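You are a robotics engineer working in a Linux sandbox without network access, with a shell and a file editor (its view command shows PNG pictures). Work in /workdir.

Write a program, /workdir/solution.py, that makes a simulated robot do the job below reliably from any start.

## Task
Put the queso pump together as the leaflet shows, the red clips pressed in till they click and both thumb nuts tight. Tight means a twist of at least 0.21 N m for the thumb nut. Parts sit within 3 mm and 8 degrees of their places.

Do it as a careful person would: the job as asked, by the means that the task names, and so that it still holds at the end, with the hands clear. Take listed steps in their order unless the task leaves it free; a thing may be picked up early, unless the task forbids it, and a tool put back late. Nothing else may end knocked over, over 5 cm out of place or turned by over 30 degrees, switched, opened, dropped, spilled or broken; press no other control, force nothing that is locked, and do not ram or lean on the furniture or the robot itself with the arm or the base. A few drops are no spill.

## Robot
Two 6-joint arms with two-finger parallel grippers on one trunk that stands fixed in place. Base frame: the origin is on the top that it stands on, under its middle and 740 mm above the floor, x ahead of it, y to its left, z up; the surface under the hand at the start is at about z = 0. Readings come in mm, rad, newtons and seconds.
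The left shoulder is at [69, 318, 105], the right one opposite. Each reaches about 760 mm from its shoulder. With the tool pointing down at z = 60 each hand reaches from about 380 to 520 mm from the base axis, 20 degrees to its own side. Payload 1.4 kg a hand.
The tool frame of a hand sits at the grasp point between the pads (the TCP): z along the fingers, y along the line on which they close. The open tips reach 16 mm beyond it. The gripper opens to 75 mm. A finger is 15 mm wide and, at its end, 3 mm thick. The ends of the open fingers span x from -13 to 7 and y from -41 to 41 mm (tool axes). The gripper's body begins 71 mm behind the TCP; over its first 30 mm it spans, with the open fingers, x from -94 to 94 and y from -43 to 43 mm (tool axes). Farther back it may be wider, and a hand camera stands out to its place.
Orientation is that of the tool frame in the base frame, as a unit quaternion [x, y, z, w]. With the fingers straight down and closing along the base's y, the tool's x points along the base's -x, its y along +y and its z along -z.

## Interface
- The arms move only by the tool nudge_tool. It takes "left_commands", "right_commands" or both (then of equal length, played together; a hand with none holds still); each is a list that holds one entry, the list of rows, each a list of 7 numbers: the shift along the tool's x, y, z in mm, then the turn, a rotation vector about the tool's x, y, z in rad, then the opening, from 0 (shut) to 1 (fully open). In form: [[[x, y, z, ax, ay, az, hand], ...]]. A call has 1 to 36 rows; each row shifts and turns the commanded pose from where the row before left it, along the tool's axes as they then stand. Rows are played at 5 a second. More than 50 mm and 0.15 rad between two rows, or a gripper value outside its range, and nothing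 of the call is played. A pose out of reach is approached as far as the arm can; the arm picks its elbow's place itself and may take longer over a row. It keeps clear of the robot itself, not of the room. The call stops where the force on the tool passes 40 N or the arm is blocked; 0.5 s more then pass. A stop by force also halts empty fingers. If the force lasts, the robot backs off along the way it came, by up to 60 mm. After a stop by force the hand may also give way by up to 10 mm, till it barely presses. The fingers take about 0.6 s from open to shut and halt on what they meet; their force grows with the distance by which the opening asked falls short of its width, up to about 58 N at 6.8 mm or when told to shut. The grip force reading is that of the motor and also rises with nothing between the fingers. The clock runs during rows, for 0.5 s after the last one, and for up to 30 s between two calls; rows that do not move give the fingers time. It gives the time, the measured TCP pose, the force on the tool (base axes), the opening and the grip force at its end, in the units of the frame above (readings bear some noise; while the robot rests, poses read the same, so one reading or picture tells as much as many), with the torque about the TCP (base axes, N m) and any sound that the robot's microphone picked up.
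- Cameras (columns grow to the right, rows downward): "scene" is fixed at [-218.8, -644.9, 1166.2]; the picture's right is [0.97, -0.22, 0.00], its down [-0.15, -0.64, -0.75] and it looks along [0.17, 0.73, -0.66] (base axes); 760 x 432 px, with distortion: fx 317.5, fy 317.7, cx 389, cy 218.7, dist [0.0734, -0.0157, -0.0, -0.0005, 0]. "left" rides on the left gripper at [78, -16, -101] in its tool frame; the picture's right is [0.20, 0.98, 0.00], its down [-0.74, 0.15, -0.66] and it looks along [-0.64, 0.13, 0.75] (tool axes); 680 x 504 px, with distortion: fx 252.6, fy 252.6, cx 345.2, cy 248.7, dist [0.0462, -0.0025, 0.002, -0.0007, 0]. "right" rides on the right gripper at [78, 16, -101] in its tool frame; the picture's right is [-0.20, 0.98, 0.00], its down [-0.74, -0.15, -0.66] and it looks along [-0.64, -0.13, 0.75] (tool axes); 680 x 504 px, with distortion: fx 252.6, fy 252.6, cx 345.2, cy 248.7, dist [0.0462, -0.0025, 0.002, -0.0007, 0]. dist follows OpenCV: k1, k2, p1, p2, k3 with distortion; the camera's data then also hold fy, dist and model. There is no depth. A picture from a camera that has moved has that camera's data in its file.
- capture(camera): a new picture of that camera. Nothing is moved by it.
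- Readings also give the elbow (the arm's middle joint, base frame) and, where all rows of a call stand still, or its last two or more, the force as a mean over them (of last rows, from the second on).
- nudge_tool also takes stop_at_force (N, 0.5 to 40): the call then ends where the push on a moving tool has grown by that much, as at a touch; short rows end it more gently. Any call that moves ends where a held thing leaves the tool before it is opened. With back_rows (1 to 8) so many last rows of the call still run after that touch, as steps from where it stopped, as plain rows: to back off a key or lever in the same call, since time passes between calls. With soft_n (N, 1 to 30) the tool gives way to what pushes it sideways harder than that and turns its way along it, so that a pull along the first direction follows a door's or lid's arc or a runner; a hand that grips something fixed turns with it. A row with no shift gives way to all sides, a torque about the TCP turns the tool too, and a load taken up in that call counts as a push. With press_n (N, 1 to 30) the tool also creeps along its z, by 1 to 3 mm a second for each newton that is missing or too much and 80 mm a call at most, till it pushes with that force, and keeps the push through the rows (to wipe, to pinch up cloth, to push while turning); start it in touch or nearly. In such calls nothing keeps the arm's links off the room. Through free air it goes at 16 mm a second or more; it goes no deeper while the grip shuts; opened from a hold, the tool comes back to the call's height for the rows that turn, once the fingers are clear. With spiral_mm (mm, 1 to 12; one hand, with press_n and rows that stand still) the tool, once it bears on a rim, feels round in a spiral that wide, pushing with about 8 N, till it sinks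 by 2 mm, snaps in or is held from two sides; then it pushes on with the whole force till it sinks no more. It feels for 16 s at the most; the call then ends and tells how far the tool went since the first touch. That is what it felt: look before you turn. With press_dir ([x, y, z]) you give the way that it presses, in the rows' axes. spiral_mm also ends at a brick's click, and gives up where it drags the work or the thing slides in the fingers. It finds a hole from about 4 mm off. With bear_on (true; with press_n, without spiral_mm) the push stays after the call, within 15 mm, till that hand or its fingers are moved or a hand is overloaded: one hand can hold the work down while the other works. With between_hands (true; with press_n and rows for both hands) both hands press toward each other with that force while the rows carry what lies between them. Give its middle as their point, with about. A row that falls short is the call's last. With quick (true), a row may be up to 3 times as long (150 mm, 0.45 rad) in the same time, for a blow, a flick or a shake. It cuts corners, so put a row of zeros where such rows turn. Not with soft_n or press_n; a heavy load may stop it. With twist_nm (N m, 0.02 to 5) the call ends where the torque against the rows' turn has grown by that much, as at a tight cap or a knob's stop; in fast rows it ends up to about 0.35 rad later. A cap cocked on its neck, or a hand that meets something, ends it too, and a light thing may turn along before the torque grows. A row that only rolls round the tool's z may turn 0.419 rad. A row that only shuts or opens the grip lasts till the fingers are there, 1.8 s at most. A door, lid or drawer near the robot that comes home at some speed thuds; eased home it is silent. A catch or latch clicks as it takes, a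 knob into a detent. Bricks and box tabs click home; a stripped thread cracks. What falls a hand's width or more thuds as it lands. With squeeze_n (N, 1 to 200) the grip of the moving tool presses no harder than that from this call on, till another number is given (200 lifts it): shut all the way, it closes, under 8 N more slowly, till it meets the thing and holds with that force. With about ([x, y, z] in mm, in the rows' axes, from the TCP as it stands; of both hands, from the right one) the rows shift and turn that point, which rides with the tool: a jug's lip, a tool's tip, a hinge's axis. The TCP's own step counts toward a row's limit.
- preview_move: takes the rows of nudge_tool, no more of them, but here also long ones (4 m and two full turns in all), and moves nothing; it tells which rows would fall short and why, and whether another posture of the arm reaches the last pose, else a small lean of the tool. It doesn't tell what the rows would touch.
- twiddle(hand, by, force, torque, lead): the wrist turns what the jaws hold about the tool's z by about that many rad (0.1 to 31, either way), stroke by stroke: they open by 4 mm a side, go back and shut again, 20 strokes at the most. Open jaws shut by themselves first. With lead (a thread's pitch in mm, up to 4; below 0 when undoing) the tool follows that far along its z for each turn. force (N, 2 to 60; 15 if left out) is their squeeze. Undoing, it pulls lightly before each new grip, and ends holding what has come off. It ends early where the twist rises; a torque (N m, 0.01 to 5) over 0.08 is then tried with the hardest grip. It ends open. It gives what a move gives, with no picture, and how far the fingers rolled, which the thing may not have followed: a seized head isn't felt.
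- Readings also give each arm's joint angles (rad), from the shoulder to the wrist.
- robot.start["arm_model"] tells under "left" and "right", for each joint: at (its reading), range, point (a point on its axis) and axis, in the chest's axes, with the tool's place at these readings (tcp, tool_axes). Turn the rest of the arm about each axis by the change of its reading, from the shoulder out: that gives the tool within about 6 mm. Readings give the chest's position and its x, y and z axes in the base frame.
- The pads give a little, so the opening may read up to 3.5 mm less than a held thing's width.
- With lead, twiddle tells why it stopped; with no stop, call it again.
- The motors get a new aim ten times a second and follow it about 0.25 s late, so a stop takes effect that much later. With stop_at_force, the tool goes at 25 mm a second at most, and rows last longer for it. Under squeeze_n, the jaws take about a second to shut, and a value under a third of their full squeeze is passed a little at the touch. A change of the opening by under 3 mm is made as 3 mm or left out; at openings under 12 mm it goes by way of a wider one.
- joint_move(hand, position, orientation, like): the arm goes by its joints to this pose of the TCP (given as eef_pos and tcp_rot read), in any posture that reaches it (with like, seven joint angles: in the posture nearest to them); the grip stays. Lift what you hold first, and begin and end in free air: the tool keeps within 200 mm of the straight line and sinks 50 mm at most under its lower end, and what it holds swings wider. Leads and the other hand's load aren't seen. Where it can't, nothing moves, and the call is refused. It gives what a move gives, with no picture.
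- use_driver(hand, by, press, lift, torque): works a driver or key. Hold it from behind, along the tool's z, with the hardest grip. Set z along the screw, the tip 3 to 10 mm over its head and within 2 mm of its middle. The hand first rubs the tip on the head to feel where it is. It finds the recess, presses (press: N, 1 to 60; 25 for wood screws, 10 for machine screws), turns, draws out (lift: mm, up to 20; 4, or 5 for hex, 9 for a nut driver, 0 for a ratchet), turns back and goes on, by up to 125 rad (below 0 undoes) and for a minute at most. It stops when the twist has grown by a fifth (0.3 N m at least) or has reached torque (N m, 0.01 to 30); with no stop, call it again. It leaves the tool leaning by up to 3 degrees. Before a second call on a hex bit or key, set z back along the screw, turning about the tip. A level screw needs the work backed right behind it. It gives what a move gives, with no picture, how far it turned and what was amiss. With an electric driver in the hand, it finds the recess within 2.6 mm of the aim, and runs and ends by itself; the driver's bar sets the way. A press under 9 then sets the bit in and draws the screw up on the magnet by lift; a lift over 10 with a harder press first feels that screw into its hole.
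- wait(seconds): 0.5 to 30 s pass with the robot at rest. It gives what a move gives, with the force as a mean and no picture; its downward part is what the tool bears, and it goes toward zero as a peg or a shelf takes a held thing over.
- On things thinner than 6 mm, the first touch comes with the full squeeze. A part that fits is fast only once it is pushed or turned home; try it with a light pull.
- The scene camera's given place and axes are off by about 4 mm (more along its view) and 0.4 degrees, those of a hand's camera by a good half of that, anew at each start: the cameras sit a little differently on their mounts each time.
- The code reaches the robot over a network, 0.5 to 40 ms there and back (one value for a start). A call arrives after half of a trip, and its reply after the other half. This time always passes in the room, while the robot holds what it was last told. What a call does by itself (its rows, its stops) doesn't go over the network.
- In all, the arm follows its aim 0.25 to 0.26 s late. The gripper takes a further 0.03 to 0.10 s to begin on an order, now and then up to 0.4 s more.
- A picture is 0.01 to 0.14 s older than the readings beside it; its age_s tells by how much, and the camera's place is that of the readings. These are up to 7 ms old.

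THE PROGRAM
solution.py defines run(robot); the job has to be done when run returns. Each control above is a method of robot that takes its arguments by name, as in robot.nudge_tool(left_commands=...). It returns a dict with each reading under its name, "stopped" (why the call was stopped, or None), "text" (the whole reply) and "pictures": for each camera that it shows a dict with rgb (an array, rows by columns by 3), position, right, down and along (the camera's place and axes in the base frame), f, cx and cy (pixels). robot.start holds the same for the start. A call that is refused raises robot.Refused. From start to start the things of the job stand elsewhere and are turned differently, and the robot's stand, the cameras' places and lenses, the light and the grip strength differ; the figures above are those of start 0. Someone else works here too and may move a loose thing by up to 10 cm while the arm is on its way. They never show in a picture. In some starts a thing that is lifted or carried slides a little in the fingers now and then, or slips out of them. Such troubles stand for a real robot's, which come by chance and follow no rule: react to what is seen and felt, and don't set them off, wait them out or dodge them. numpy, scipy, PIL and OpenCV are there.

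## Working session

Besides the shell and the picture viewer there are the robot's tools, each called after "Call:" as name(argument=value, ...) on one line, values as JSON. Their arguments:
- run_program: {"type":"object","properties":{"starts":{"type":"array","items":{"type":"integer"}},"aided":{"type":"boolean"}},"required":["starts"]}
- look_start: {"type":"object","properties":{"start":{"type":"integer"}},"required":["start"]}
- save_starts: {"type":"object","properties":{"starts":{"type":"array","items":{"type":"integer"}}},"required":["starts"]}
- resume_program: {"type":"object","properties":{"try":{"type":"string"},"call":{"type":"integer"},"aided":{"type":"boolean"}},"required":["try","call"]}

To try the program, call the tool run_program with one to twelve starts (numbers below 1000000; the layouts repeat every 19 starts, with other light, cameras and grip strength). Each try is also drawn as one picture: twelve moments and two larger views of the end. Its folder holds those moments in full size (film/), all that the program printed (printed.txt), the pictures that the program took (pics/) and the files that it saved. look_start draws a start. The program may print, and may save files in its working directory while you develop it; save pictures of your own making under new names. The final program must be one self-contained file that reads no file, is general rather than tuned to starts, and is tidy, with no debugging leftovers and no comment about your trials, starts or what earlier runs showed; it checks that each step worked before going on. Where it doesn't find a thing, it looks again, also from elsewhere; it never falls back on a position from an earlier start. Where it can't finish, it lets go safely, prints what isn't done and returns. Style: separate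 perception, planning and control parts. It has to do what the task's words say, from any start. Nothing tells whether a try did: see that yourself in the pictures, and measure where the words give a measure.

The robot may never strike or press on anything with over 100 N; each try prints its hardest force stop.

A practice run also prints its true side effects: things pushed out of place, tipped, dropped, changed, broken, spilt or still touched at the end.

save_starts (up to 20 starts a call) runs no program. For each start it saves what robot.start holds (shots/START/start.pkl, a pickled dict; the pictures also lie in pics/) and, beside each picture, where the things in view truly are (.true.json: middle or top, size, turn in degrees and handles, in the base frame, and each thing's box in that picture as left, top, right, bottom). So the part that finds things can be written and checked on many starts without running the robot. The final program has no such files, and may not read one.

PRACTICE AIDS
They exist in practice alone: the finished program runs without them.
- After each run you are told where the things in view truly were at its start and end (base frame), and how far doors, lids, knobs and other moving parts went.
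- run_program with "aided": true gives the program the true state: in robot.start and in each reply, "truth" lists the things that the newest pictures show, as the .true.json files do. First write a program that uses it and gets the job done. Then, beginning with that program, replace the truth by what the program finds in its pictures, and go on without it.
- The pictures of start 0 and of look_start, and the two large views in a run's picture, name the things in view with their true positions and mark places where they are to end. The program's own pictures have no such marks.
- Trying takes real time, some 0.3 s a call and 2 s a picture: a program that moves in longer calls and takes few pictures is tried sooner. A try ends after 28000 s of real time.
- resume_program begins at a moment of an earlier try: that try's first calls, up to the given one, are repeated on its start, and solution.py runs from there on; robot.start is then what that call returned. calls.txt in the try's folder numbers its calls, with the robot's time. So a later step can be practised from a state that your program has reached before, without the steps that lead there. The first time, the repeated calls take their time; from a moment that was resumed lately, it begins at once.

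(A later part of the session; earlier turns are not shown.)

```bash
cd /workdir && cat src/44_site.py src/46_parts.py src/82_finding.py
```

```text
# ----------------------------------------------------------------------------------------------
# Perception: what is known of the work place
# ----------------------------------------------------------------------------------------------

@dataclass(eq=False)
class Part:
    kind: Kind
    pose: np.ndarray
    seat: int = None                 # the index of its seat, once it is put in
    home: bool = False               # whether it has been seen in its seat and, if a nut, is tight
    close_ups: list = None           # pictures from near by, if it has been inspected as it now lies

    @property
    def middle(self):
        return apply(self.pose, self.kind.body.middle)


@dataclass
class Site:
    board: np.ndarray
    housing: np.ndarray = None
    surveyed: bool = False
    parts: list = field(default_factory=list)       # all that are not in a hand
    missing: dict = field(default_factory=dict)     # by kind, where a part was when it went missing
    heaps: list = field(default_factory=list)       # outline and height of each layer of cloth

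    @property
    def leaflet(self):
        return self.board @ LEAFLET_ON_BOARD

    @property
    def furniture(self):
        return [(HOUSING, self.housing), (LEAFLET, self.leaflet)]

    @property
    def area(self):
        """The corners of the ground on which parts may lie."""
        return place_of(self.board)[:2] - (400, 450), place_of(self.board)[:2] + (160, 450)

    @contextmanager
    def in_doubt(self):
        """For a while, the arms keep as high above everything as they do before the survey."""
        before, self.surveyed = self.surveyed, False
        try:
            yield
        finally:
            self.surveyed = before

    @contextmanager
    def as_at_step(self, kind):
        """For a while, all parts that go in before those of a kind count as put in."""
        before, earlier = self.parts, STEPS[:STEPS.index(kind)]
        self.parts = [part for part in before if part.kind not in earlier]
        self.parts += [Part(other, self.housing @ seat, index)
                       for other in earlier for index, seat in enumerate(other.seats)]
        try:
            yield
        finally:
            self.parts = before

    def lose(self, part, place):
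        self.parts.remove(part)
        self.missing[part.kind] = place

    def seat(self, kind, index):
        """Where a part is to go; the rotor's pins lie as the play on its shaft has left them."""
        for part in self.parts:
            if kind is ROLLER and part.kind is ROTOR and part.seat is not None:
                return part.pose @ inverse(ROTOR.seats[0]) @ kind.seats[index]
        return self.housing @ kind.seats[index]

    def open_seats(self, kind):
        taken = [part.seat for part in self.parts if part.kind is kind]
        return [index for index in range(len(kind.seats)) if index not in taken]

    def loose(self, kind=None):
        return [part for part in self.parts if part.seat is None and kind in (None, part.kind)]

    def slack_nuts(self):
        return [part for part in self.parts if part.kind is NUT and part.seat is not None and not part.home]

    def move_housing(self, pose):
        """Takes a new pose of the housing, which carries along what is mounted in it."""
        for part in self.parts:
            if part.seat is not None:
                part.pose = pose @ inverse(self.housing) @ part.pose
        self.housing = pose

    def bodies(self, without=None):
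        """The housing and the parts, as (body, pose) pairs."""
        return [(HOUSING, self.housing)] + [(part.kind.body, part.pose) for part in self.parts if part is not without]

    def assembly(self):
        """The housing and the parts that are home in it, as one body in the housing's frame."""
        body = HOUSING
        for part in self.parts:
            if part.home:
                body = body.joined(part.kind.body, inverse(self.housing) @ part.pose)
        return body

    def screens(self, point, without=None):
        """What may hide something at a point."""
        return [(body, pose) for body, pose in self.bodies(without)
                if norm(apply(pose, body.middle) - point) < body.radius + 120]

    def to_tube(self, points):
        """How far points lie from the tube's place, as seen from above."""
        tube = apply(self.seat(TUBE, 0), TUBE.skin[::3])
        return norm(points[..., None, :2] - tube[:, :2], axis=-1).min(-1)

    def is_roofed(self, part):
        """Whether a part lies under an end of the mounted tube, on which it would catch if lifted."""
        skin = apply(part.pose, part.kind.skin)
        return not self.open_seats(TUBE) and skin[:, 2].max() < BOARD_TOP + LEDGE and self.to_tube(skin).min() < 7

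    def inside_board(self, points):
        """How far points lie inside the board's edge; below zero if off the board."""
        flat = (points[..., :2] - place_of(self.board)[:2]) @ self.board[:2, :2]
        return (np.array([270, 330]) - np.abs(flat)).min(-1)

    def surface(self, points):
        """The height of the board, or of the table beside it."""
        return np.where(self.inside_board(points) > 2, BOARD_TOP, 0.0)

    def depth(self, kind, poses):
        """How deep a part would stick in the board or the table; below zero if it floats."""
        skin = apply(poses, kind.skin)
        return (self.surface(skin) - skin[..., 2]).max(-1)

    def settled(self, kind, poses):
        """Poses raised or lowered till the part touches the board or the table."""
        return shift(np.multiply.outer(self.depth(kind, poses), Z)) @ poses
# ----------------------------------------------------------------------------------------------
# Perception: loose parts
# ----------------------------------------------------------------------------------------------

def has_colour(name, colours):
    """Which cells of a laid-out picture have a colour; white and black go by the surroundings."""
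    red, green, blue = np.moveaxis(colours, -1, 0)
    if name == 'red':
        return (red > 1.76 * green) & (red > 1.62 * blue)
    if name == 'blue':
        return (blue > 1.46 * red) & (blue > 1.19 * green)
    if name == 'golden':
        return (green > 1.55 * blue) & (red > 0.93 * green) & (red < 1.67 * green)
    if name == 'white':
        surroundings = cv2.morphologyEx(green, cv2.MORPH_OPEN, np.ones((17, 17)))
        return (green > 1.25 * surroundings) & (red < 1.14 * blue) & (blue < 1.35 * red)
    surroundings = cv2.morphologyEx(green, cv2.MORPH_CLOSE, np.ones((37, 37)))
    black = (green < 0.66 * surroundings) & (red < 1.2 * blue) & (blue < 1.4 * red)
    return black if name == 'black' else black | has_colour('golden', colours)


class Mosaic:
    """Pictures of an area, laid out as seen from above."""

    def __init__(self, pictures, site, area, cell=2.0):
        self.grid, self.views = Grid(*area, cell), []
        self.floor = BOARD_TOP * np.clip(1 + site.inside_board(self.grid.places) / 18, 0, 1)
        coarse = Grid(*area, 6.0)
        points = np.dstack([coarse.places, site.surface(coarse.places) + 12])
        for picture in pictures:
            shown = coarse.lay_out(picture, points[..., 2], site.furniture)[1]
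            weight = shown * np.minimum(1, 250 / norm(points - picture.eye, axis=2)) ** 2
            self.views.append((picture, cv2.resize(weight.astype('f4'), self.floor.shape[::-1])))

    def share(self, colour, heights, doubt=0.15):
        """For each cell, the share of the views in which it has a colour; near views count more."""
        points = np.dstack([self.grid.places, np.broadcast_to(heights, self.floor.shape)])
        votes, views = 0.0, doubt
        for picture, weight in self.views:
            pixels = picture.pixels(points[::3, ::3])
            pixels = cv2.warpAffine(pixels, np.eye(2, 3) * 3, weight.shape[::-1], borderMode=cv2.BORDER_REPLICATE)
            votes, views = votes + weight * has_colour(colour, picture.colours(pixels)), views + weight
        return (votes / views).astype('f4')


def find_cloth(pictures, site):
    """Layers of the large red heap: they reach as far as the views leave room for it."""
    centre = place_of(site.board)[:2]
    mosaic = Mosaic(pictures, site, (centre - (400, 800), centre + (200, 620)), 6.0)
    heaps, below = [], 1
    for height in range(10, 150, 25):
        red = cv2.morphologyEx((mosaic.share('red', height, 0.005) > 0.45).astype('u1'),
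                               cv2.MORPH_CLOSE, np.ones((5, 5)))
        below = cv2.morphologyEx(red & below, cv2.MORPH_OPEN, np.ones((5, 5) if heaps else (11, 11)))
        for outline in cv2.findContours(below, cv2.RETR_EXTERNAL, cv2.CHAIN_APPROX_SIMPLE)[0]:
            heaps.append((mosaic.grid.places[outline[:, 0, 1], outline[:, 0, 0]], height + 12))
        below = cv2.erode(below, np.ones((3, 3)))
    return heaps


def search_parts(kind, count, mosaic, site):
    """Looks for up to so many more parts of a kind, and enters them in the site."""
    grid, pictures = mosaic.grid, [picture for picture, _ in mosaic.views]
    colour, marks, height = kind.mark
    share = mosaic.share(colour, (BOARD_TOP if kind.large else mosaic.floor) + height)
    taken = [apply(part.pose, solid) for part in site.parts for solid in part.kind.body.solids]
    taken += [apply(site.leaflet @ shift(-18 * X), LEAFLET.corners)]
    taken += [ring(62, around(12), pillar) for pillar in PILLARS]
    for corners in taken + [outline for outline, _ in site.heaps if colour == 'red']:
        grid.clear(share, corners[:, :2])
    inner = grid.stamp(marks, norm(np.vstack(marks), axis=1).max() + 16)
    outer = cv2.dilate(inner, np.ones((13, 13))) - cv2.dilate(inner, np.ones((5, 5)))
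    pattern = inner / inner.sum() - outer / outer.sum()
    fits = []
    for _ in range(count + 7):
        score, spot = grid.best_match(share, pattern, around(90) if kind.large else [0])
        if score < 0.12 or sum(fit.support > 0.6 for fit in fits) == count:
            break
        fit = locate(kind, spot, pictures, site)
        known = [part.middle for part in site.parts] + [apply(other.pose, kind.body.middle) for other in fits]
        if fit and all(norm(middle - apply(fit.pose, kind.body.middle)) > 12 for middle in known):
            fits.append(fit)
            grid.clear(share, apply(fit.pose, kind.body.corners)[:, :2])
        for mark in marks:
            grid.clear(share, apply(spot, lifted(mark, 0))[:, :2])
    site.parts += [Part(kind, fit.pose) for fit in sorted(fits, key=lambda fit: -fit.support)[:count]]


def best_views(middle, radius, pictures, screens, count=4):
    """The nearest pictures that show most of a ball, from directions that differ."""
    probes = middle + 0.6 * radius * np.vstack([np.eye(3), -np.eye(3)[:2], np.zeros(3)])
    toward = np.array([picture.eye for picture in pictures]) - middle
    worth = np.array([picture.shows(probes, screens).mean() ** 3 for picture in pictures]) / norm(toward, axis=1)
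    worth[worth < max(0.3 * worth.max(), 4e-4)] = 0
    chosen = []
    while len(chosen) < count and worth.any():
        best = worth.argmax()
        chosen.append(pictures[best])
        worth *= np.clip(norm(unit(toward) - unit(toward[best]), axis=1) / 0.5, 0, 1)
    return chosen


def likeliest(body, poses, pictures, reach, screens=(), count=4):
    """Those of some poses whose edges match best, each shifted by up to reach (x, y, z) to do so."""
    offsets = np.stack(np.meshgrid(*(np.linspace(-r, r, 2 * round(r / 1.5) + 1) for r in reach)), -1).reshape(-1, 3)
    middles = apply(poses, body.middle)
    totals = np.zeros((len(poses), len(offsets)))
    for picture in pictures:
        moves = np.round(picture.pixels(middles.mean(0) + offsets) - picture.pixels(middles.mean(0))).astype(int)
        search = EdgeSearch(picture, np.vstack(picture.pixels(apply(poses, body.corners))), np.abs(moves).max() + 1)
        for total, pose in zip(totals, poses):
            _, pixels, normals, lengths = picture.edges_of(body, pose, screens)
            scores = cv2.dilate(search.scores(pixels, normals, lengths), np.ones((2, 2))) - 0.3 * lengths.sum()
            total += scores[moves[:, 1] + search.reach, moves[:, 0] + search.reach]
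    return [shift(offsets[totals[best].argmax()]) @ poses[best] for best in np.argsort(-totals.max(1))[:count]]


def at_rest(kind, fit, pictures, screens, site):
    """A fit made again on the condition that the part rests flat; None if it doesn't."""
    ups = [fit.pose[:3, :3] @ kind.symmetries[:, :3, :3] @ rest[2, :3] for rest in kind.rests]
    up = max(np.vstack(ups), key=lambda direction: direction[2])
    middle = apply(fit.pose, kind.body.middle)
    if not kind.alike and abs(fit.pose[2, 2]) < 0.5:
        up = unit(Z - fit.pose[:3, 2] * fit.pose[2, 2])
    flat = site.settled(kind, moved(fit.pose, np.r_[turn_of(turn_between(up, Z)), 0, 0, 0], middle))
    if up[2] < np.cos(14 * DEG) or norm(apply(flat, kind.body.middle) - middle) > 8:
        return None
    resting = fit_edges(kind.body, flat, pictures, (0.003, 0.003, 0.2, 8, 8, 0.5), (4, 3, 2, 2), screens)
    return resting if resting.support > fit.support - 0.06 else None


def above_ground(kind, fit, pictures, screens, site):
    """A fit made again, nearer to the camera, if it has the part sticking in the ground."""
    depth = site.depth(kind, fit.pose)
    if depth < 1:
        return fit
    toward = unit(np.mean([picture.eye for picture in pictures], 0) - place_of(fit.pose))
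    return fit_edges(kind.body, shift(depth * toward / toward[2]) @ fit.pose, pictures,
                     (0.06, 0.06, 0.1, 3, 3, 0.4), (4, 3, 2, 2), screens)


def truest_twin(kind, fit, pictures, screens):
    """Of a fit and those of the turns that look much like it, the one that is borne out best."""
    about = shift(kind.body.middle)
    fits = [fit_edges(kind.body, fit.pose @ about @ twin @ inverse(about), pictures,
                      (0.1, 0.1, 0.1, 3, 3, 3), (4, 3, 2, 2), screens)
            for twin in kind.twins]
    return max([fit] + fits, key=lambda other: other.merit)


def locate(kind, spot, pictures, site):
    """The fit of a part that lies about a spot, however it is turned; None if there is none."""
    body = kind.body
    middle = apply(spot, body.middle * kind.large) * (1, 1, 0)
    middle[2] = site.surface(middle) + body.middle[2]
    screens = site.screens(middle)
    views = best_views(middle, body.radius, pictures, screens)
    if not views:
        return None
    if kind.large:
        flat = turn(Z, yaw_of(spot) + np.array([-3, 0, 3, 177, 180, 183]) * DEG)
        leaning = np.vstack([turn(axis, 6 * DEG) @ flat[1::3] for axis in lifted(ring(1, around(6)), 0)])
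    else:
        flat, leaning = kind.lying(12 * DEG), kind.tumbled(20 * DEG)
    best = Fit(spot)
    for turns, reach in ((flat, (9, 9, 3)), (leaning, (9, 9, 6))):
        best = best_fit(body, site.settled(kind, kind.laid(turns, middle, 0)), views, reach, screens, best)
        if best.support > 0.6 and abs(site.inside_board(middle)) > body.radius + 8:
            break
    else:
        nudged = [moved(best.pose, np.r_[axis, 0, 0, 0], apply(best.pose, body.middle))
                  for axis in np.vstack([np.eye(3), -np.eye(3)]) * 2.5 / body.radius]
        best = best_fit(body, np.array(nudged), views, (3, 3, 3), screens, best)
    best = truest_twin(kind, best, views, screens)
    resting = at_rest(kind, best, views, screens, site)
    propped = abs(site.inside_board(middle)) < body.radius + 8
    if best.support < (kind.plain if resting or propped or kind.large else 0.72):
        return None
    best = resting or above_ground(kind, best, views, screens, site)
    if kind is COVER:
        best.pose = max(best.pose, best.pose @ turn(Z, np.pi), key=lambda pose: skirt_shine(pose, pictures, screens))
    return best


def best_fit(body, poses, views, reach, screens, rival):
    fits = [fit_edges(body, pose, views, (0.25, 0.25, 0.25, 5, 5, 5), (4, 3, 3, 2, 2), screens)
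            for pose in likeliest(body, poses, views[:3], reach, screens)]
    return max(fits + [rival], key=lambda fit: fit.merit)


def skirt_shine(pose, pictures, screens):
    """How clearly a line shows on the cover's plate where its skirt would lie behind it."""
    def skirt(radius):
        half = np.vstack([ring(radius, np.linspace(25, 60, 20) * DEG),
                          np.c_[np.linspace(-50, -25, 20), np.full(20, radius)]])
        return apply(pose, lifted(np.vstack([half, half * (1, -1)]), 24))
    lines = np.array([skirt(radius) for radius in (47, 51, 53, 57)])
    shine = 0.0
    for picture in best_views(apply(pose, 24 * Z), 60, pictures, screens, 6):
        inner, first, second, outer = np.log(picture.sample(picture.pixels(lines))[..., 2] + 5)
        shine += np.clip(first + second - inner - outer, -0.05, 0.05)[picture.shows(lines[1], screens)].sum() ** 2
    return shine
# ----------------------------------------------------------------------------------------------
# Job: finding things
# ----------------------------------------------------------------------------------------------

def find_board(robot, overview):
    """The board's rough pose, from the scene camera."""
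    board = search_board([overview])
    if board is None:
        board = search_board([Picture(robot.capture(camera='scene')['pictures']['scene'])])
    if board is None:
        raise Setback('the board is not in view')
    return board


def survey(crew, overview):
    """Finds the housing and the parts, and calibrates the arms that are near them."""
    site, pictures, middle = crew.site, [], crew.site.board[1, 3]
    nearer, other = sorted(FOOT, key=lambda side: abs(FOOT[side][1] - middle))
    for side in 2 * ([nearer, other] if abs(FOOT[other][1] - middle) < 480 else [nearer]):
        if crew.arms[side] not in crew.ready:
            with noted():
                pictures += calibrate(crew, crew.arms[side])
    if not crew.ready:
        raise Lost('the housing is not found')
    site.heaps, site.surveyed = find_cloth(pictures + [overview], site), True
    mosaic = Mosaic(pictures, site, site.area)
    for kind in (TUBE, COVER, RETAINER, ROTOR, BUSH, CLIP, NUT, ROLLER):
        search_parts(kind, len(kind.seats), mosaic, site)
    for kind in STEPS:
        while len(site.loose(kind)) < len(kind.seats) and hunt(crew, kind, pictures, 4):
            pass


def calibrate(crew, arm):
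    """Takes pictures of the board and the housing with one arm, and fits that arm's errors."""
    site, calibration, first = crew.site, Calibration(arm.model), not crew.ready
    crew.wake(arm)
    navigator = crew.navigator(arm)
    pictures = crew.pictures_from(arm, fan_of_views(navigator, site.board))
    picture, fit = search_housing(pictures, site.board)
    for spot in apply(site.board, [(-130, 0, 80), (-130, -170, 80), (-130, 170, 80)]):
        if not fit:
            pictures += crew.pictures_from(arm, varied(views_of(navigator, spot, (280, 340)), [arm.aim], 3))
            picture, fit = search_housing(pictures[-3:], site.board)
    if not fit:
        raise Setback('the housing is not in view')
    if first:
        site.housing = shift((*place_of(fit.pose)[:2], BOARD_TOP)) @ turn(Z, yaw_of(fit.pose))
    calibration.landmark(HOUSING, site.housing, (0.03, 0.03, *LEVEL[2:]) if first else FIXED)
    calibration.add(HOUSING, picture, fit)
    calibration.solve()
    calibration.use_housing(pictures)
    views = views_of(navigator, apply(calibration.poses[HOUSING], RACE_TOP * Z))
    pictures += crew.pictures_from(arm, varied(views, [arm.aim], 9))
    calibration.use_housing(pictures)
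    site.housing = calibration.poses[HOUSING]
    if first:
        site.board = fit_board(pictures, site.board, site.housing)
        overhangs = site.inside_board(apply(site.housing, HOUSING.corners)).min() < -20
        calibration.spreads[HOUSING] = (0.03, 0.03, 0.2, 30, 30, 3) if overhangs else LEVEL
    calibration.landmark(BOARD, site.board, LEVEL if first else FIXED)
    for _ in range(3):
        calibration.use_board(pictures, site.furniture)
    site.housing, site.board = calibration.poses[HOUSING], calibration.poses[BOARD]
    arm.trust_command()
    crew.ready.append(arm)
    return pictures


def calibrate_far(crew, arm, place):
    """Fits the errors of an arm that is needed at a place far from it, on the housing and the board as known."""
    site, calibration = crew.site, Calibration(arm.model)
    crew.park()
    with site.in_doubt():
        crew.wake(arm)
        targets = (apply(site.housing, RACE_TOP * Z), place)
        views = np.vstack([views_of(crew.navigator(arm), target, (300, 350, 400, 450)) for target in targets])
        pictures = crew.pictures_from(arm, varied(views, [arm.aim], 12))
        crew.park()
    screens = site.bodies()[1:]
    found = [(picture, sight(HOUSING, site.housing, picture, 50, screens)) for picture in pictures]
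    found = [(picture, fit) for picture, fit in found if fit]
    if not found:
        raise Setback(f'the housing is not in view of the {arm.side} arm')
    calibration.landmark(HOUSING, site.housing, FIXED)
    calibration.landmark(BOARD, site.board, FIXED)
    calibration.add(HOUSING, *max(found, key=lambda pair: pair[1].support))
    calibration.solve()
    calibration.use_housing(pictures, screens)
    for _ in range(3):
        calibration.use_board(pictures, site.furniture)
    arm.model.handicap = 2.0
    arm.trust_command()
    crew.ready.append(arm)


def find_housing_again(crew):
    """Looks from high up for the housing, which has been moved."""
    site, arm, body, pictures = crew.site, crew.working, crew.site.assembly(), []
    for distances in ((250, 300), (300, 360)):
        with site.in_doubt():
            views = views_of(crew.navigator(arm), apply(site.housing, RACE_TOP * Z), distances)
            pictures += crew.pictures_from(arm, varied(views, [arm.aim], 3))
        sightings = [sight(body, site.housing, picture, 50) for picture in pictures]
        sightings.append(search_housing(pictures, site.board, body)[1])
        fits = []
        for seen in filter(None, sightings):
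            step = step_between(site.housing, seen.pose, place_of(site.housing)) * (0, 0, 1, 1, 1, 0)
            start = moved(site.housing, step, place_of(site.housing))
            fits.append(fit_edges(body, start, pictures, (0.01, 0.01, 0.2, 30, 30, 1), (8, 6, 4, 3, 2, 2)))
        best = max(fits, key=lambda fit: fit.support, default=Fit(None))
        if best.support > 0.5:
            return site.move_housing(best.pose)
    raise Setback('the housing is not in view')


def hunt(crew, kind, pictures, rounds=8):
    """Looks for one more part, near where it was last seen and then all over; tells whether it is found."""
    site, known, last_seen = crew.site, len(crew.site.parts), crew.site.missing.get(kind)
    places = Grid(*site.area, 20.0).places.reshape(-1, 2)
    places = np.c_[places, site.surface(places) + 10]
    places = places[crew.navigator(crew.working).terrain.height_near(places, 5) < places[:, 2] + 40]
    worth = 1.0 * (np.min([norm(places - FOOT[arm.side], axis=1) for arm in crew.ready], 0) < 580)
    if last_seen is not None:
        worth *= 0.05 + np.exp(-0.5 * (norm(places[:, :2] - last_seen[:2], axis=1) / 80) ** 2)
    neighbours = norm(places[:, None, :2] - places[:, :2], axis=2) < 60

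    def count_in(new):
        for picture in new:
            worth[picture.shows(places, site.furniture) & (norm(places - picture.eye, axis=1) < 400)] *= 0.4

    count_in(pictures)
    for _ in range(rounds):
        focus = places[(neighbours @ worth).argmax(), :2]
        for _ in range(3):
            near = neighbours[(neighbours @ worth).argmax()]
            eyes = [picture.eye for picture in pictures[-2:]]
            new = crew.look_at(places[near & (worth >= np.median(worth[near]))], eyes)
            pictures += new
            worth[near] *= 0.6
            count_in(new)
        for area, shown in (((focus - 190, focus + 190), pictures[-6:]), (site.area, pictures)):
            search_parts(kind, 1, Mosaic(shown, site, area), site)
            if len(site.parts) > known:
                site.missing.pop(kind, None)
                return True
    site.missing.pop(kind, None)
    return False
```

```bash
cd /workdir && cat dev/watch.py dev/h_job.py dev/h_tube.py dev/ck.py; cat src/80_crew.py; cat src/00_head.py
```

```text
# what the development hook logs
def on_follow_part(r,part,pictures,site,twins=False): s.say(' follow_part',part.kind.name,r,sup(2),part.middle.round(1),f'tilt {tilt_of(part.pose)/DEG:.0f}',s.overlay('part',pictures[-1],[(part.kind.body,part.pose)]))
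s.wrap('follow_part',on_follow_part)
def on_first(r,reach,kind,pic): s.say(' first_held',sup(),st(inverse(reach.grasp.pose),inverse(r.pose),kind.body.middle),f'w {pic.opening:.1f}',s.overlay('first',pic,[(kind.body,pic.tool@inverse(r.pose))]))
s.wrap('first_held',on_first)
def on_held(r,kind,grasp,pic): s.say(' follow_held',sup(2),r and st(inverse(grasp.pose),inverse(r.pose),kind.body.middle),f'w {pic.opening:.1f}',s.overlay('held',pic,[(kind.body,pic.tool@inverse((r or grasp).pose)),(HOUSING,s.job.site.housing)],45))
s.wrap('follow_held',on_held)
s.wrap('follow_housing',lambda r,pic,site,held=(): s.say('  housing',sup(),st(site.housing,r,70*Z)))
s.wrap('land',lambda r,*a: s.say(' land miss',r.round(1)))
def on_seat(r,part,seat,pictures,site):
    kind=part.kind
    s.say(' at seat',kind.name,f'{r.support:.2f}',st(part.pose,r.pose,kind.body.middle),[s.overlay('seat',p,[(kind.body,r.pose)]) for p in pictures])
    s.save((part,seat,pictures,site),'seat_'+kind.name)
s.wrap('fit_at_seat',on_seat)
def reach_text(r): return r and f'{r.side} cost {r.cost:.1f} seat {r.seat} w {r.grasp.width:.0f}/{r.opening:.0f} at {place_of(r.tool).round()} lean {180-tilt_of(r.tool)/DEG:.0f}'
s.wrap('choose',lambda r,*a: s.say('choose',r[0].kind.name,reach_text(r[1])),'Handling')
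s.wrap('places',lambda r,*a: s.say('places',len(r),r and reach_text(r[0])),'Planner')
def on_run(r,self,tool,*a,**k): s.say('  run',a,'tip miss',st(tool,self.arm.tool,FINGERTIP),'F',self.arm.force)
for n in ('to','down'): s.wrap(n,on_run,'RunUp')
s.wrap('wiggle',lambda r,self,*a: s.say('  wiggle',a,place_of(self.arm.tool).round(1),'F',self.arm.force),'RunUp')
def on_send(r,self,rows,**k):
    extra={a:b for a,b in self.reply.items() if 'sound' in a or 'hear' in a}
    if r or extra: s.say('  reply',r,extra)
    if r=='fell short': s.say('   TEXT',self.reply['text'].split('out of reach')[1].split('\n')[0][:200],'rows',len(rows),'motors',self.motors); s.save((s.job,rows,getattr(s,'trail',None)),'short')
s.wrap('send',on_send,'Arm')
s.wrap('advance',lambda r,self,kind: (s.say('DONE',kind.name),s.save(self,kind.name)),'Job')
s.wrap('pick',lambda r,self,part,reach: s.save(s.job,'picked_'+part.kind.name),'Handling')
s.wrap('__init__',lambda r,self,*a: setattr(s,'job',self),'Job')
s.wrap('inspect',lambda r,self,part: (s.say('inspected',part.kind.name,[s.overlay('insp',p,[(part.kind.body,part.pose)]) for p in part.close_ups or ()]),s.save(s.job,'insp_'+part.kind.name)),'Handling')
def on_push(r,self,part,push): t=f'push {part.kind.name} {part.middle.round()} by {push.shift.round()} c{push.cost:.1f} lean {180-tilt_of(push.tools[0])/DEG:.0f} z{apply(push.tools,FINGERTIP)[[0,1,-1],2].round()}'; s.say('PUSHED',t); s.notes.append(t)
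s.wrap('push',on_push,'Handling')
s.wrap('hunt',lambda r,crew,kind,*a: s.say('hunt',kind.name,r,r and crew.site.parts[-1].middle.round()))
s.wrap('cornered',lambda r,self,kind: r and s.say('cornered',kind.name,[p.middle.round() for p in r]),'Handling')
s.wrap('find_housing_again',lambda r,crew: s.say('housing again',place_of(crew.site.housing).round(1),round(yaw_of(crew.site.housing)/DEG,1)))
s.wrap('choose_push',lambda r,self,part: s.say('choose_push',r and (r.side,round(r.cost,1),r.shift.round())),'Handling')
co=Arm.command_outright
def outright(self,command):
    before=place_of(self.tool); n=self.calls; co(self,command); s.say('  outright after',n,'moved',(place_of(self.tool)-before).round(1),'heading',self.heading.round(1))
Arm.command_outright=outright
s.pictures=[]
s.wrap('calibrate',lambda r,*a: s.pictures.extend(r))
def on_survey(r,crew,*a):
    s.job.pictures=s.pictures; s.save(s.job,'survey'); site=crew.site; s.job.pictures=[]
    s.say('housing',place_of(site.housing).round(1),f'{yaw_of(site.housing)/DEG:.1f}','parts',[(p.kind.name,p.middle.round().tolist()) for p in site.parts])
s.wrap('survey',on_survey)
gb=Screwing.go_back
def go_back(self): s.say(f'  twist {self.twist:.2f} span {self.span/DEG:.0f}'); gb(self)
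Screwing.go_back=go_back
s.wrap('tighten',lambda r,self: s.say('  tighten',r),'Screwing')
s.wrap('press',lambda r,arm,*a: s.say('  press',r))

pl=Arm.play
def play(self,postures,rest=0): s.trail=(self.aim,self.command,np.array(postures),self.opening,self.width); return pl(self,postures,rest)
Arm.play=play
s.wrap('calibrate_far',lambda r,crew,arm,place: s.say('far arm',(arm.model.errors[:9]/DEG).round(1),arm.model.errors[9:12].round(1)))
def on_use_board(r,self,*a): s.say('  calib',[sum(b is k for b,*_ in self.sightings) for k in (HOUSING,BOARD)])
s.wrap('use_board',on_use_board,'Calibration')
sp=search_parts
def search(kind,count,mosaic,site):
    if count==1 and site.surveyed and s.job and not s.pictures or count==1 and s.robot.n>130: s.hunted=(kind,[p for p,_ in mosaic.views],copy(site),list(site.parts))
    n=len(site.parts); sp(kind,count,mosaic,site)
    if len(site.parts)==n and getattr(s,'hunted',None) and 3<len(s.hunted[1])<10: s.save(s.hunted,'miss_'+kind.name)
G['search_parts']=search
import sys; sys.path.insert(0,'/workdir/dev')
import hook
real_run=run
def run(robot):
    dev=hook.Dev(globals(),robot); dev.guard(lambda: real_run(dev.robot))
import sys; sys.path.insert(0,'/workdir/dev')
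import hook
real_run=run
_line_up=Handling.line_up
def _biased(self, reach):
    run_up, tool = _line_up(self, reach)
    if self.crew.held.kind is TUBE and not hasattr(self, 'biased'):
        self.biased = True
        tool = shift(-3.0 * self.site.housing[:3, 0]) @ tool
    return run_up, tool
Handling.line_up=_biased
def run(robot):
    dev=hook.Dev(globals(),robot); dev.guard(lambda: real_run(dev.robot))
import sys; sys.path.insert(0,'/workdir/dev')
import pump as P; from pump import *; import pickle,glob,time,hook,os
from mont import mont,up,gam,flip
from data import draw
np.set_printoptions(precision=2,suppress=True,linewidth=190)
class R:
    n=0
    class Refused(Exception): pass
    def preview_move(s,**k): return {'text':''}
def load(path):
    d=hook.Dev.__new__(hook.Dev); d.G=vars(P); d.robot=R(); return d.load(path if os.path.exists(path) else sorted(glob.glob('/workdir/runs/'+path))[0])
from hook import fix
P.ArmModel.handicap=0.0
def files(pat): return sorted(glob.glob('/workdir/runs/'+pat))
def short(f): return f.split('/')[-2][:3]+'s'+f.split('/')[-2].split('start')[1]+':'+f.split('_')[-3 if 'seat' in f or 'picked' in f else -2]
def st(a,b,p): d=step_between(a,b,p); return f'{d[3:].round(1)} {(d[:3]/DEG).round(1)}'
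def picture_at(run,call,job):
    """the picture of a capture call, placed by the arm's model in a checkpoint"""
    import json; from PIL import Image
    caps=[int(l.split()[0]) for l in open(f'/workdir/runs/{run}/calls.txt') if l.strip().endswith('capture')]
    fs=sorted((f for f in glob.glob(f'/workdir/runs/{run}/pics/*.png') if not os.path.basename(f).startswith('000')),key=lambda f:int(os.path.basename(f).split('_')[0]))
    f=fs[caps.index(call)]; shot=json.load(open(f[:-3]+'json')); shot['rgb']=np.array(Image.open(f).convert('RGB'))
    arm=job.crew.arms[f.split('_')[-1][:-4]]; tool=stated_pose(shot)@inverse(arm.model.mount); q=arm.model.solve(tool)
    for _ in range(8):
        T=link_frames(q)[6]; want=shift(-FOOT[arm.side])@tool; q=q+np.linalg.solve(jacobian(q),step_between(T,want,np.zeros(3)))
    return Picture(shot,arm.model,q,np.zeros(6),arm.width)
# ----------------------------------------------------------------------------------------------
# Control: both arms at the site
# ----------------------------------------------------------------------------------------------

@dataclass
class Held:
    """A part in a hand."""
    arm: Arm
    kind: Kind
    grasp: Grasp
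    origin: Reach

    @property
    def pose(self):
        return self.arm.tool @ inverse(self.grasp.pose)

    @property
    def load(self):
        return apply(inverse(self.grasp.pose), self.kind.skin)


class Crew:
    """The two arms at the site: one works while the other waits out of the way."""

    PARKED = {side: np.array([np.sign(foot[1]) * np.pi / 2, 0, -0.1, 1.35, 0, 0]) for side, foot in FOOT.items()}

    def __init__(self, robot, site):
        self.site = site
        self.arms = {side: Arm(robot, side) for side in FOOT}
        self.ready = []              # the arms that are calibrated
        self.working = None
        self.held = None

    @property
    def spare(self):
        """The arm that is not calibrated, if there is one and it may yet be."""
        return next((arm for arm in self.arms.values() if arm not in self.ready and arm.calibrations < 3), None)

    @property
    def by_housing(self):
        return self.working is not None and norm(place_of(self.working.tool) - place_of(self.site.housing)) < 260

    def wake(self, arm):
        """Gives an arm a turn in which to be calibrated."""
        arm.calibrations += 1
        self.park()
        self.rise(arm)
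        arm.anchor()

    def navigator(self, arm, without=None):
        """For an arm once it has its turn."""
        others = [(other.model, self.PARKED[other.side] if other is self.working else other.aim)
                  for other in self.arms.values() if other is not arm]
        return Navigator(arm.model, Terrain(self.site, others, without))

    def planner(self, kind, without=None):
        return Planner(self.site, {arm.side: self.navigator(arm, without) for arm in self.ready}, kind)

    def park(self):
        if self.working:
            self.go(self.working, self.PARKED[self.working.side], FULL_OPENING)
            self.working = None

    def rise(self, arm, opening=0.0):
        """Lifts a hand till it has room to travel, even with its fingers so far open."""
        path = self.navigator(arm).ascent(arm.aim, max(opening, arm.width), self.held and self.held.load)
        if len(path) > 1:
            arm.follow(path, 0.35)

    def go(self, arm, posture, opening=None, rest=0):
        """Takes an arm to a posture, round all that is in the way."""
        if arm is not self.working:
            self.park()
            self.working = arm
        self.rise(arm, opening or 0.0)
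        arm.refresh()
        route = self.navigator(arm).route(arm.aim, posture, opening or arm.width, self.held and self.held.load)
        arm.opening = opening or arm.opening
        arm.follow(route, 0.8 if self.held else 1.0, rest)

    def go_above(self, arm, tool, height, opening=None):
        self.go(arm, self.navigator(arm).above(tool, height, opening or arm.width), opening, rest=2)

    def pictures_from(self, arm, postures):
        pictures = []
        for posture in postures:
            with noted():
                self.go(arm, posture, None if self.held else FULL_OPENING, rest=2)
                pictures.append(arm.picture())
        return pictures

    def look_at(self, points, eyes=(), without=None, facing=Z):
        """A picture of some points, by the working arm unless the other sees them much better."""
        screens, views = self.site.screens(points.mean(0), without), []
        for arm in [self.held.arm] if self.held else self.ready:
            cost, posture = next_view(self.navigator(arm), arm.aim, points, screens, eyes, facing)
            views.append((cost + arm.model.handicap + 1.5 * (arm is not self.working), arm, posture))
        cost, arm, posture = min(views, key=lambda view: view[0])
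        return self.pictures_from(arm, [posture]) if np.isfinite(cost) else []

    def look_around(self, points, count, without=None, known=(), facing=Z):
        """Pictures of some points from several sides."""
        pictures = []
        for _ in range(count):
            pictures += self.look_at(points, [picture.eye for picture in [*known, *pictures]], without, facing)
        return pictures
"""Puts the queso pump together with two soft arms and their hand cameras.

Lengths are in mm, angles in rad, and a pose is a 4 x 4 matrix.  The parts of the program:

  Geometry    poses.
  Shapes      the pump's parts, the furniture and the hand, as convex solids with their edges.
  Kinematics  where an arm truly is, given its readings, and how to get it somewhere.
  Perception  finds things in pictures and fits their edges; calibrates the arms on the housing.
  Planning    chooses grasps, places to turn a part over, views and paths that touch nothing.
  Control     plays paths on the soft joints, grips and presses.
  Job         the leaflet's steps, each one checked before the next.
"""
from contextlib import contextmanager, suppress
from copy import copy
from dataclasses import dataclass, field, replace
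from functools import cached_property, lru_cache

import cv2
import numpy as np
from numpy.linalg import norm
from scipy.spatial import ConvexHull
from scipy.spatial.transform import Rotation

DEG = np.pi / 180


class Setback(Exception):
    """A step did not work out; the message says what was seen or felt."""


class Astray(Setback):
    """The housing is no longer where it was."""


class Blocked(Setback):
    """A hand has met something that should not be there."""


class Slipped(Setback):
    """The robot has felt a held thing leave the fingers."""


class Lost(Exception):
    """The job cannot be finished."""


# A sum that has nothing to go on, such as a fit to an empty view, counts as a setback too.
SETBACKS = (Setback, ArithmeticError, LookupError, ValueError, RuntimeError, cv2.error)


@contextmanager
def noted():
    """Prints a setback instead of passing it on."""
    try:
        yield
    except SETBACKS as setback:
        print(setback)
```

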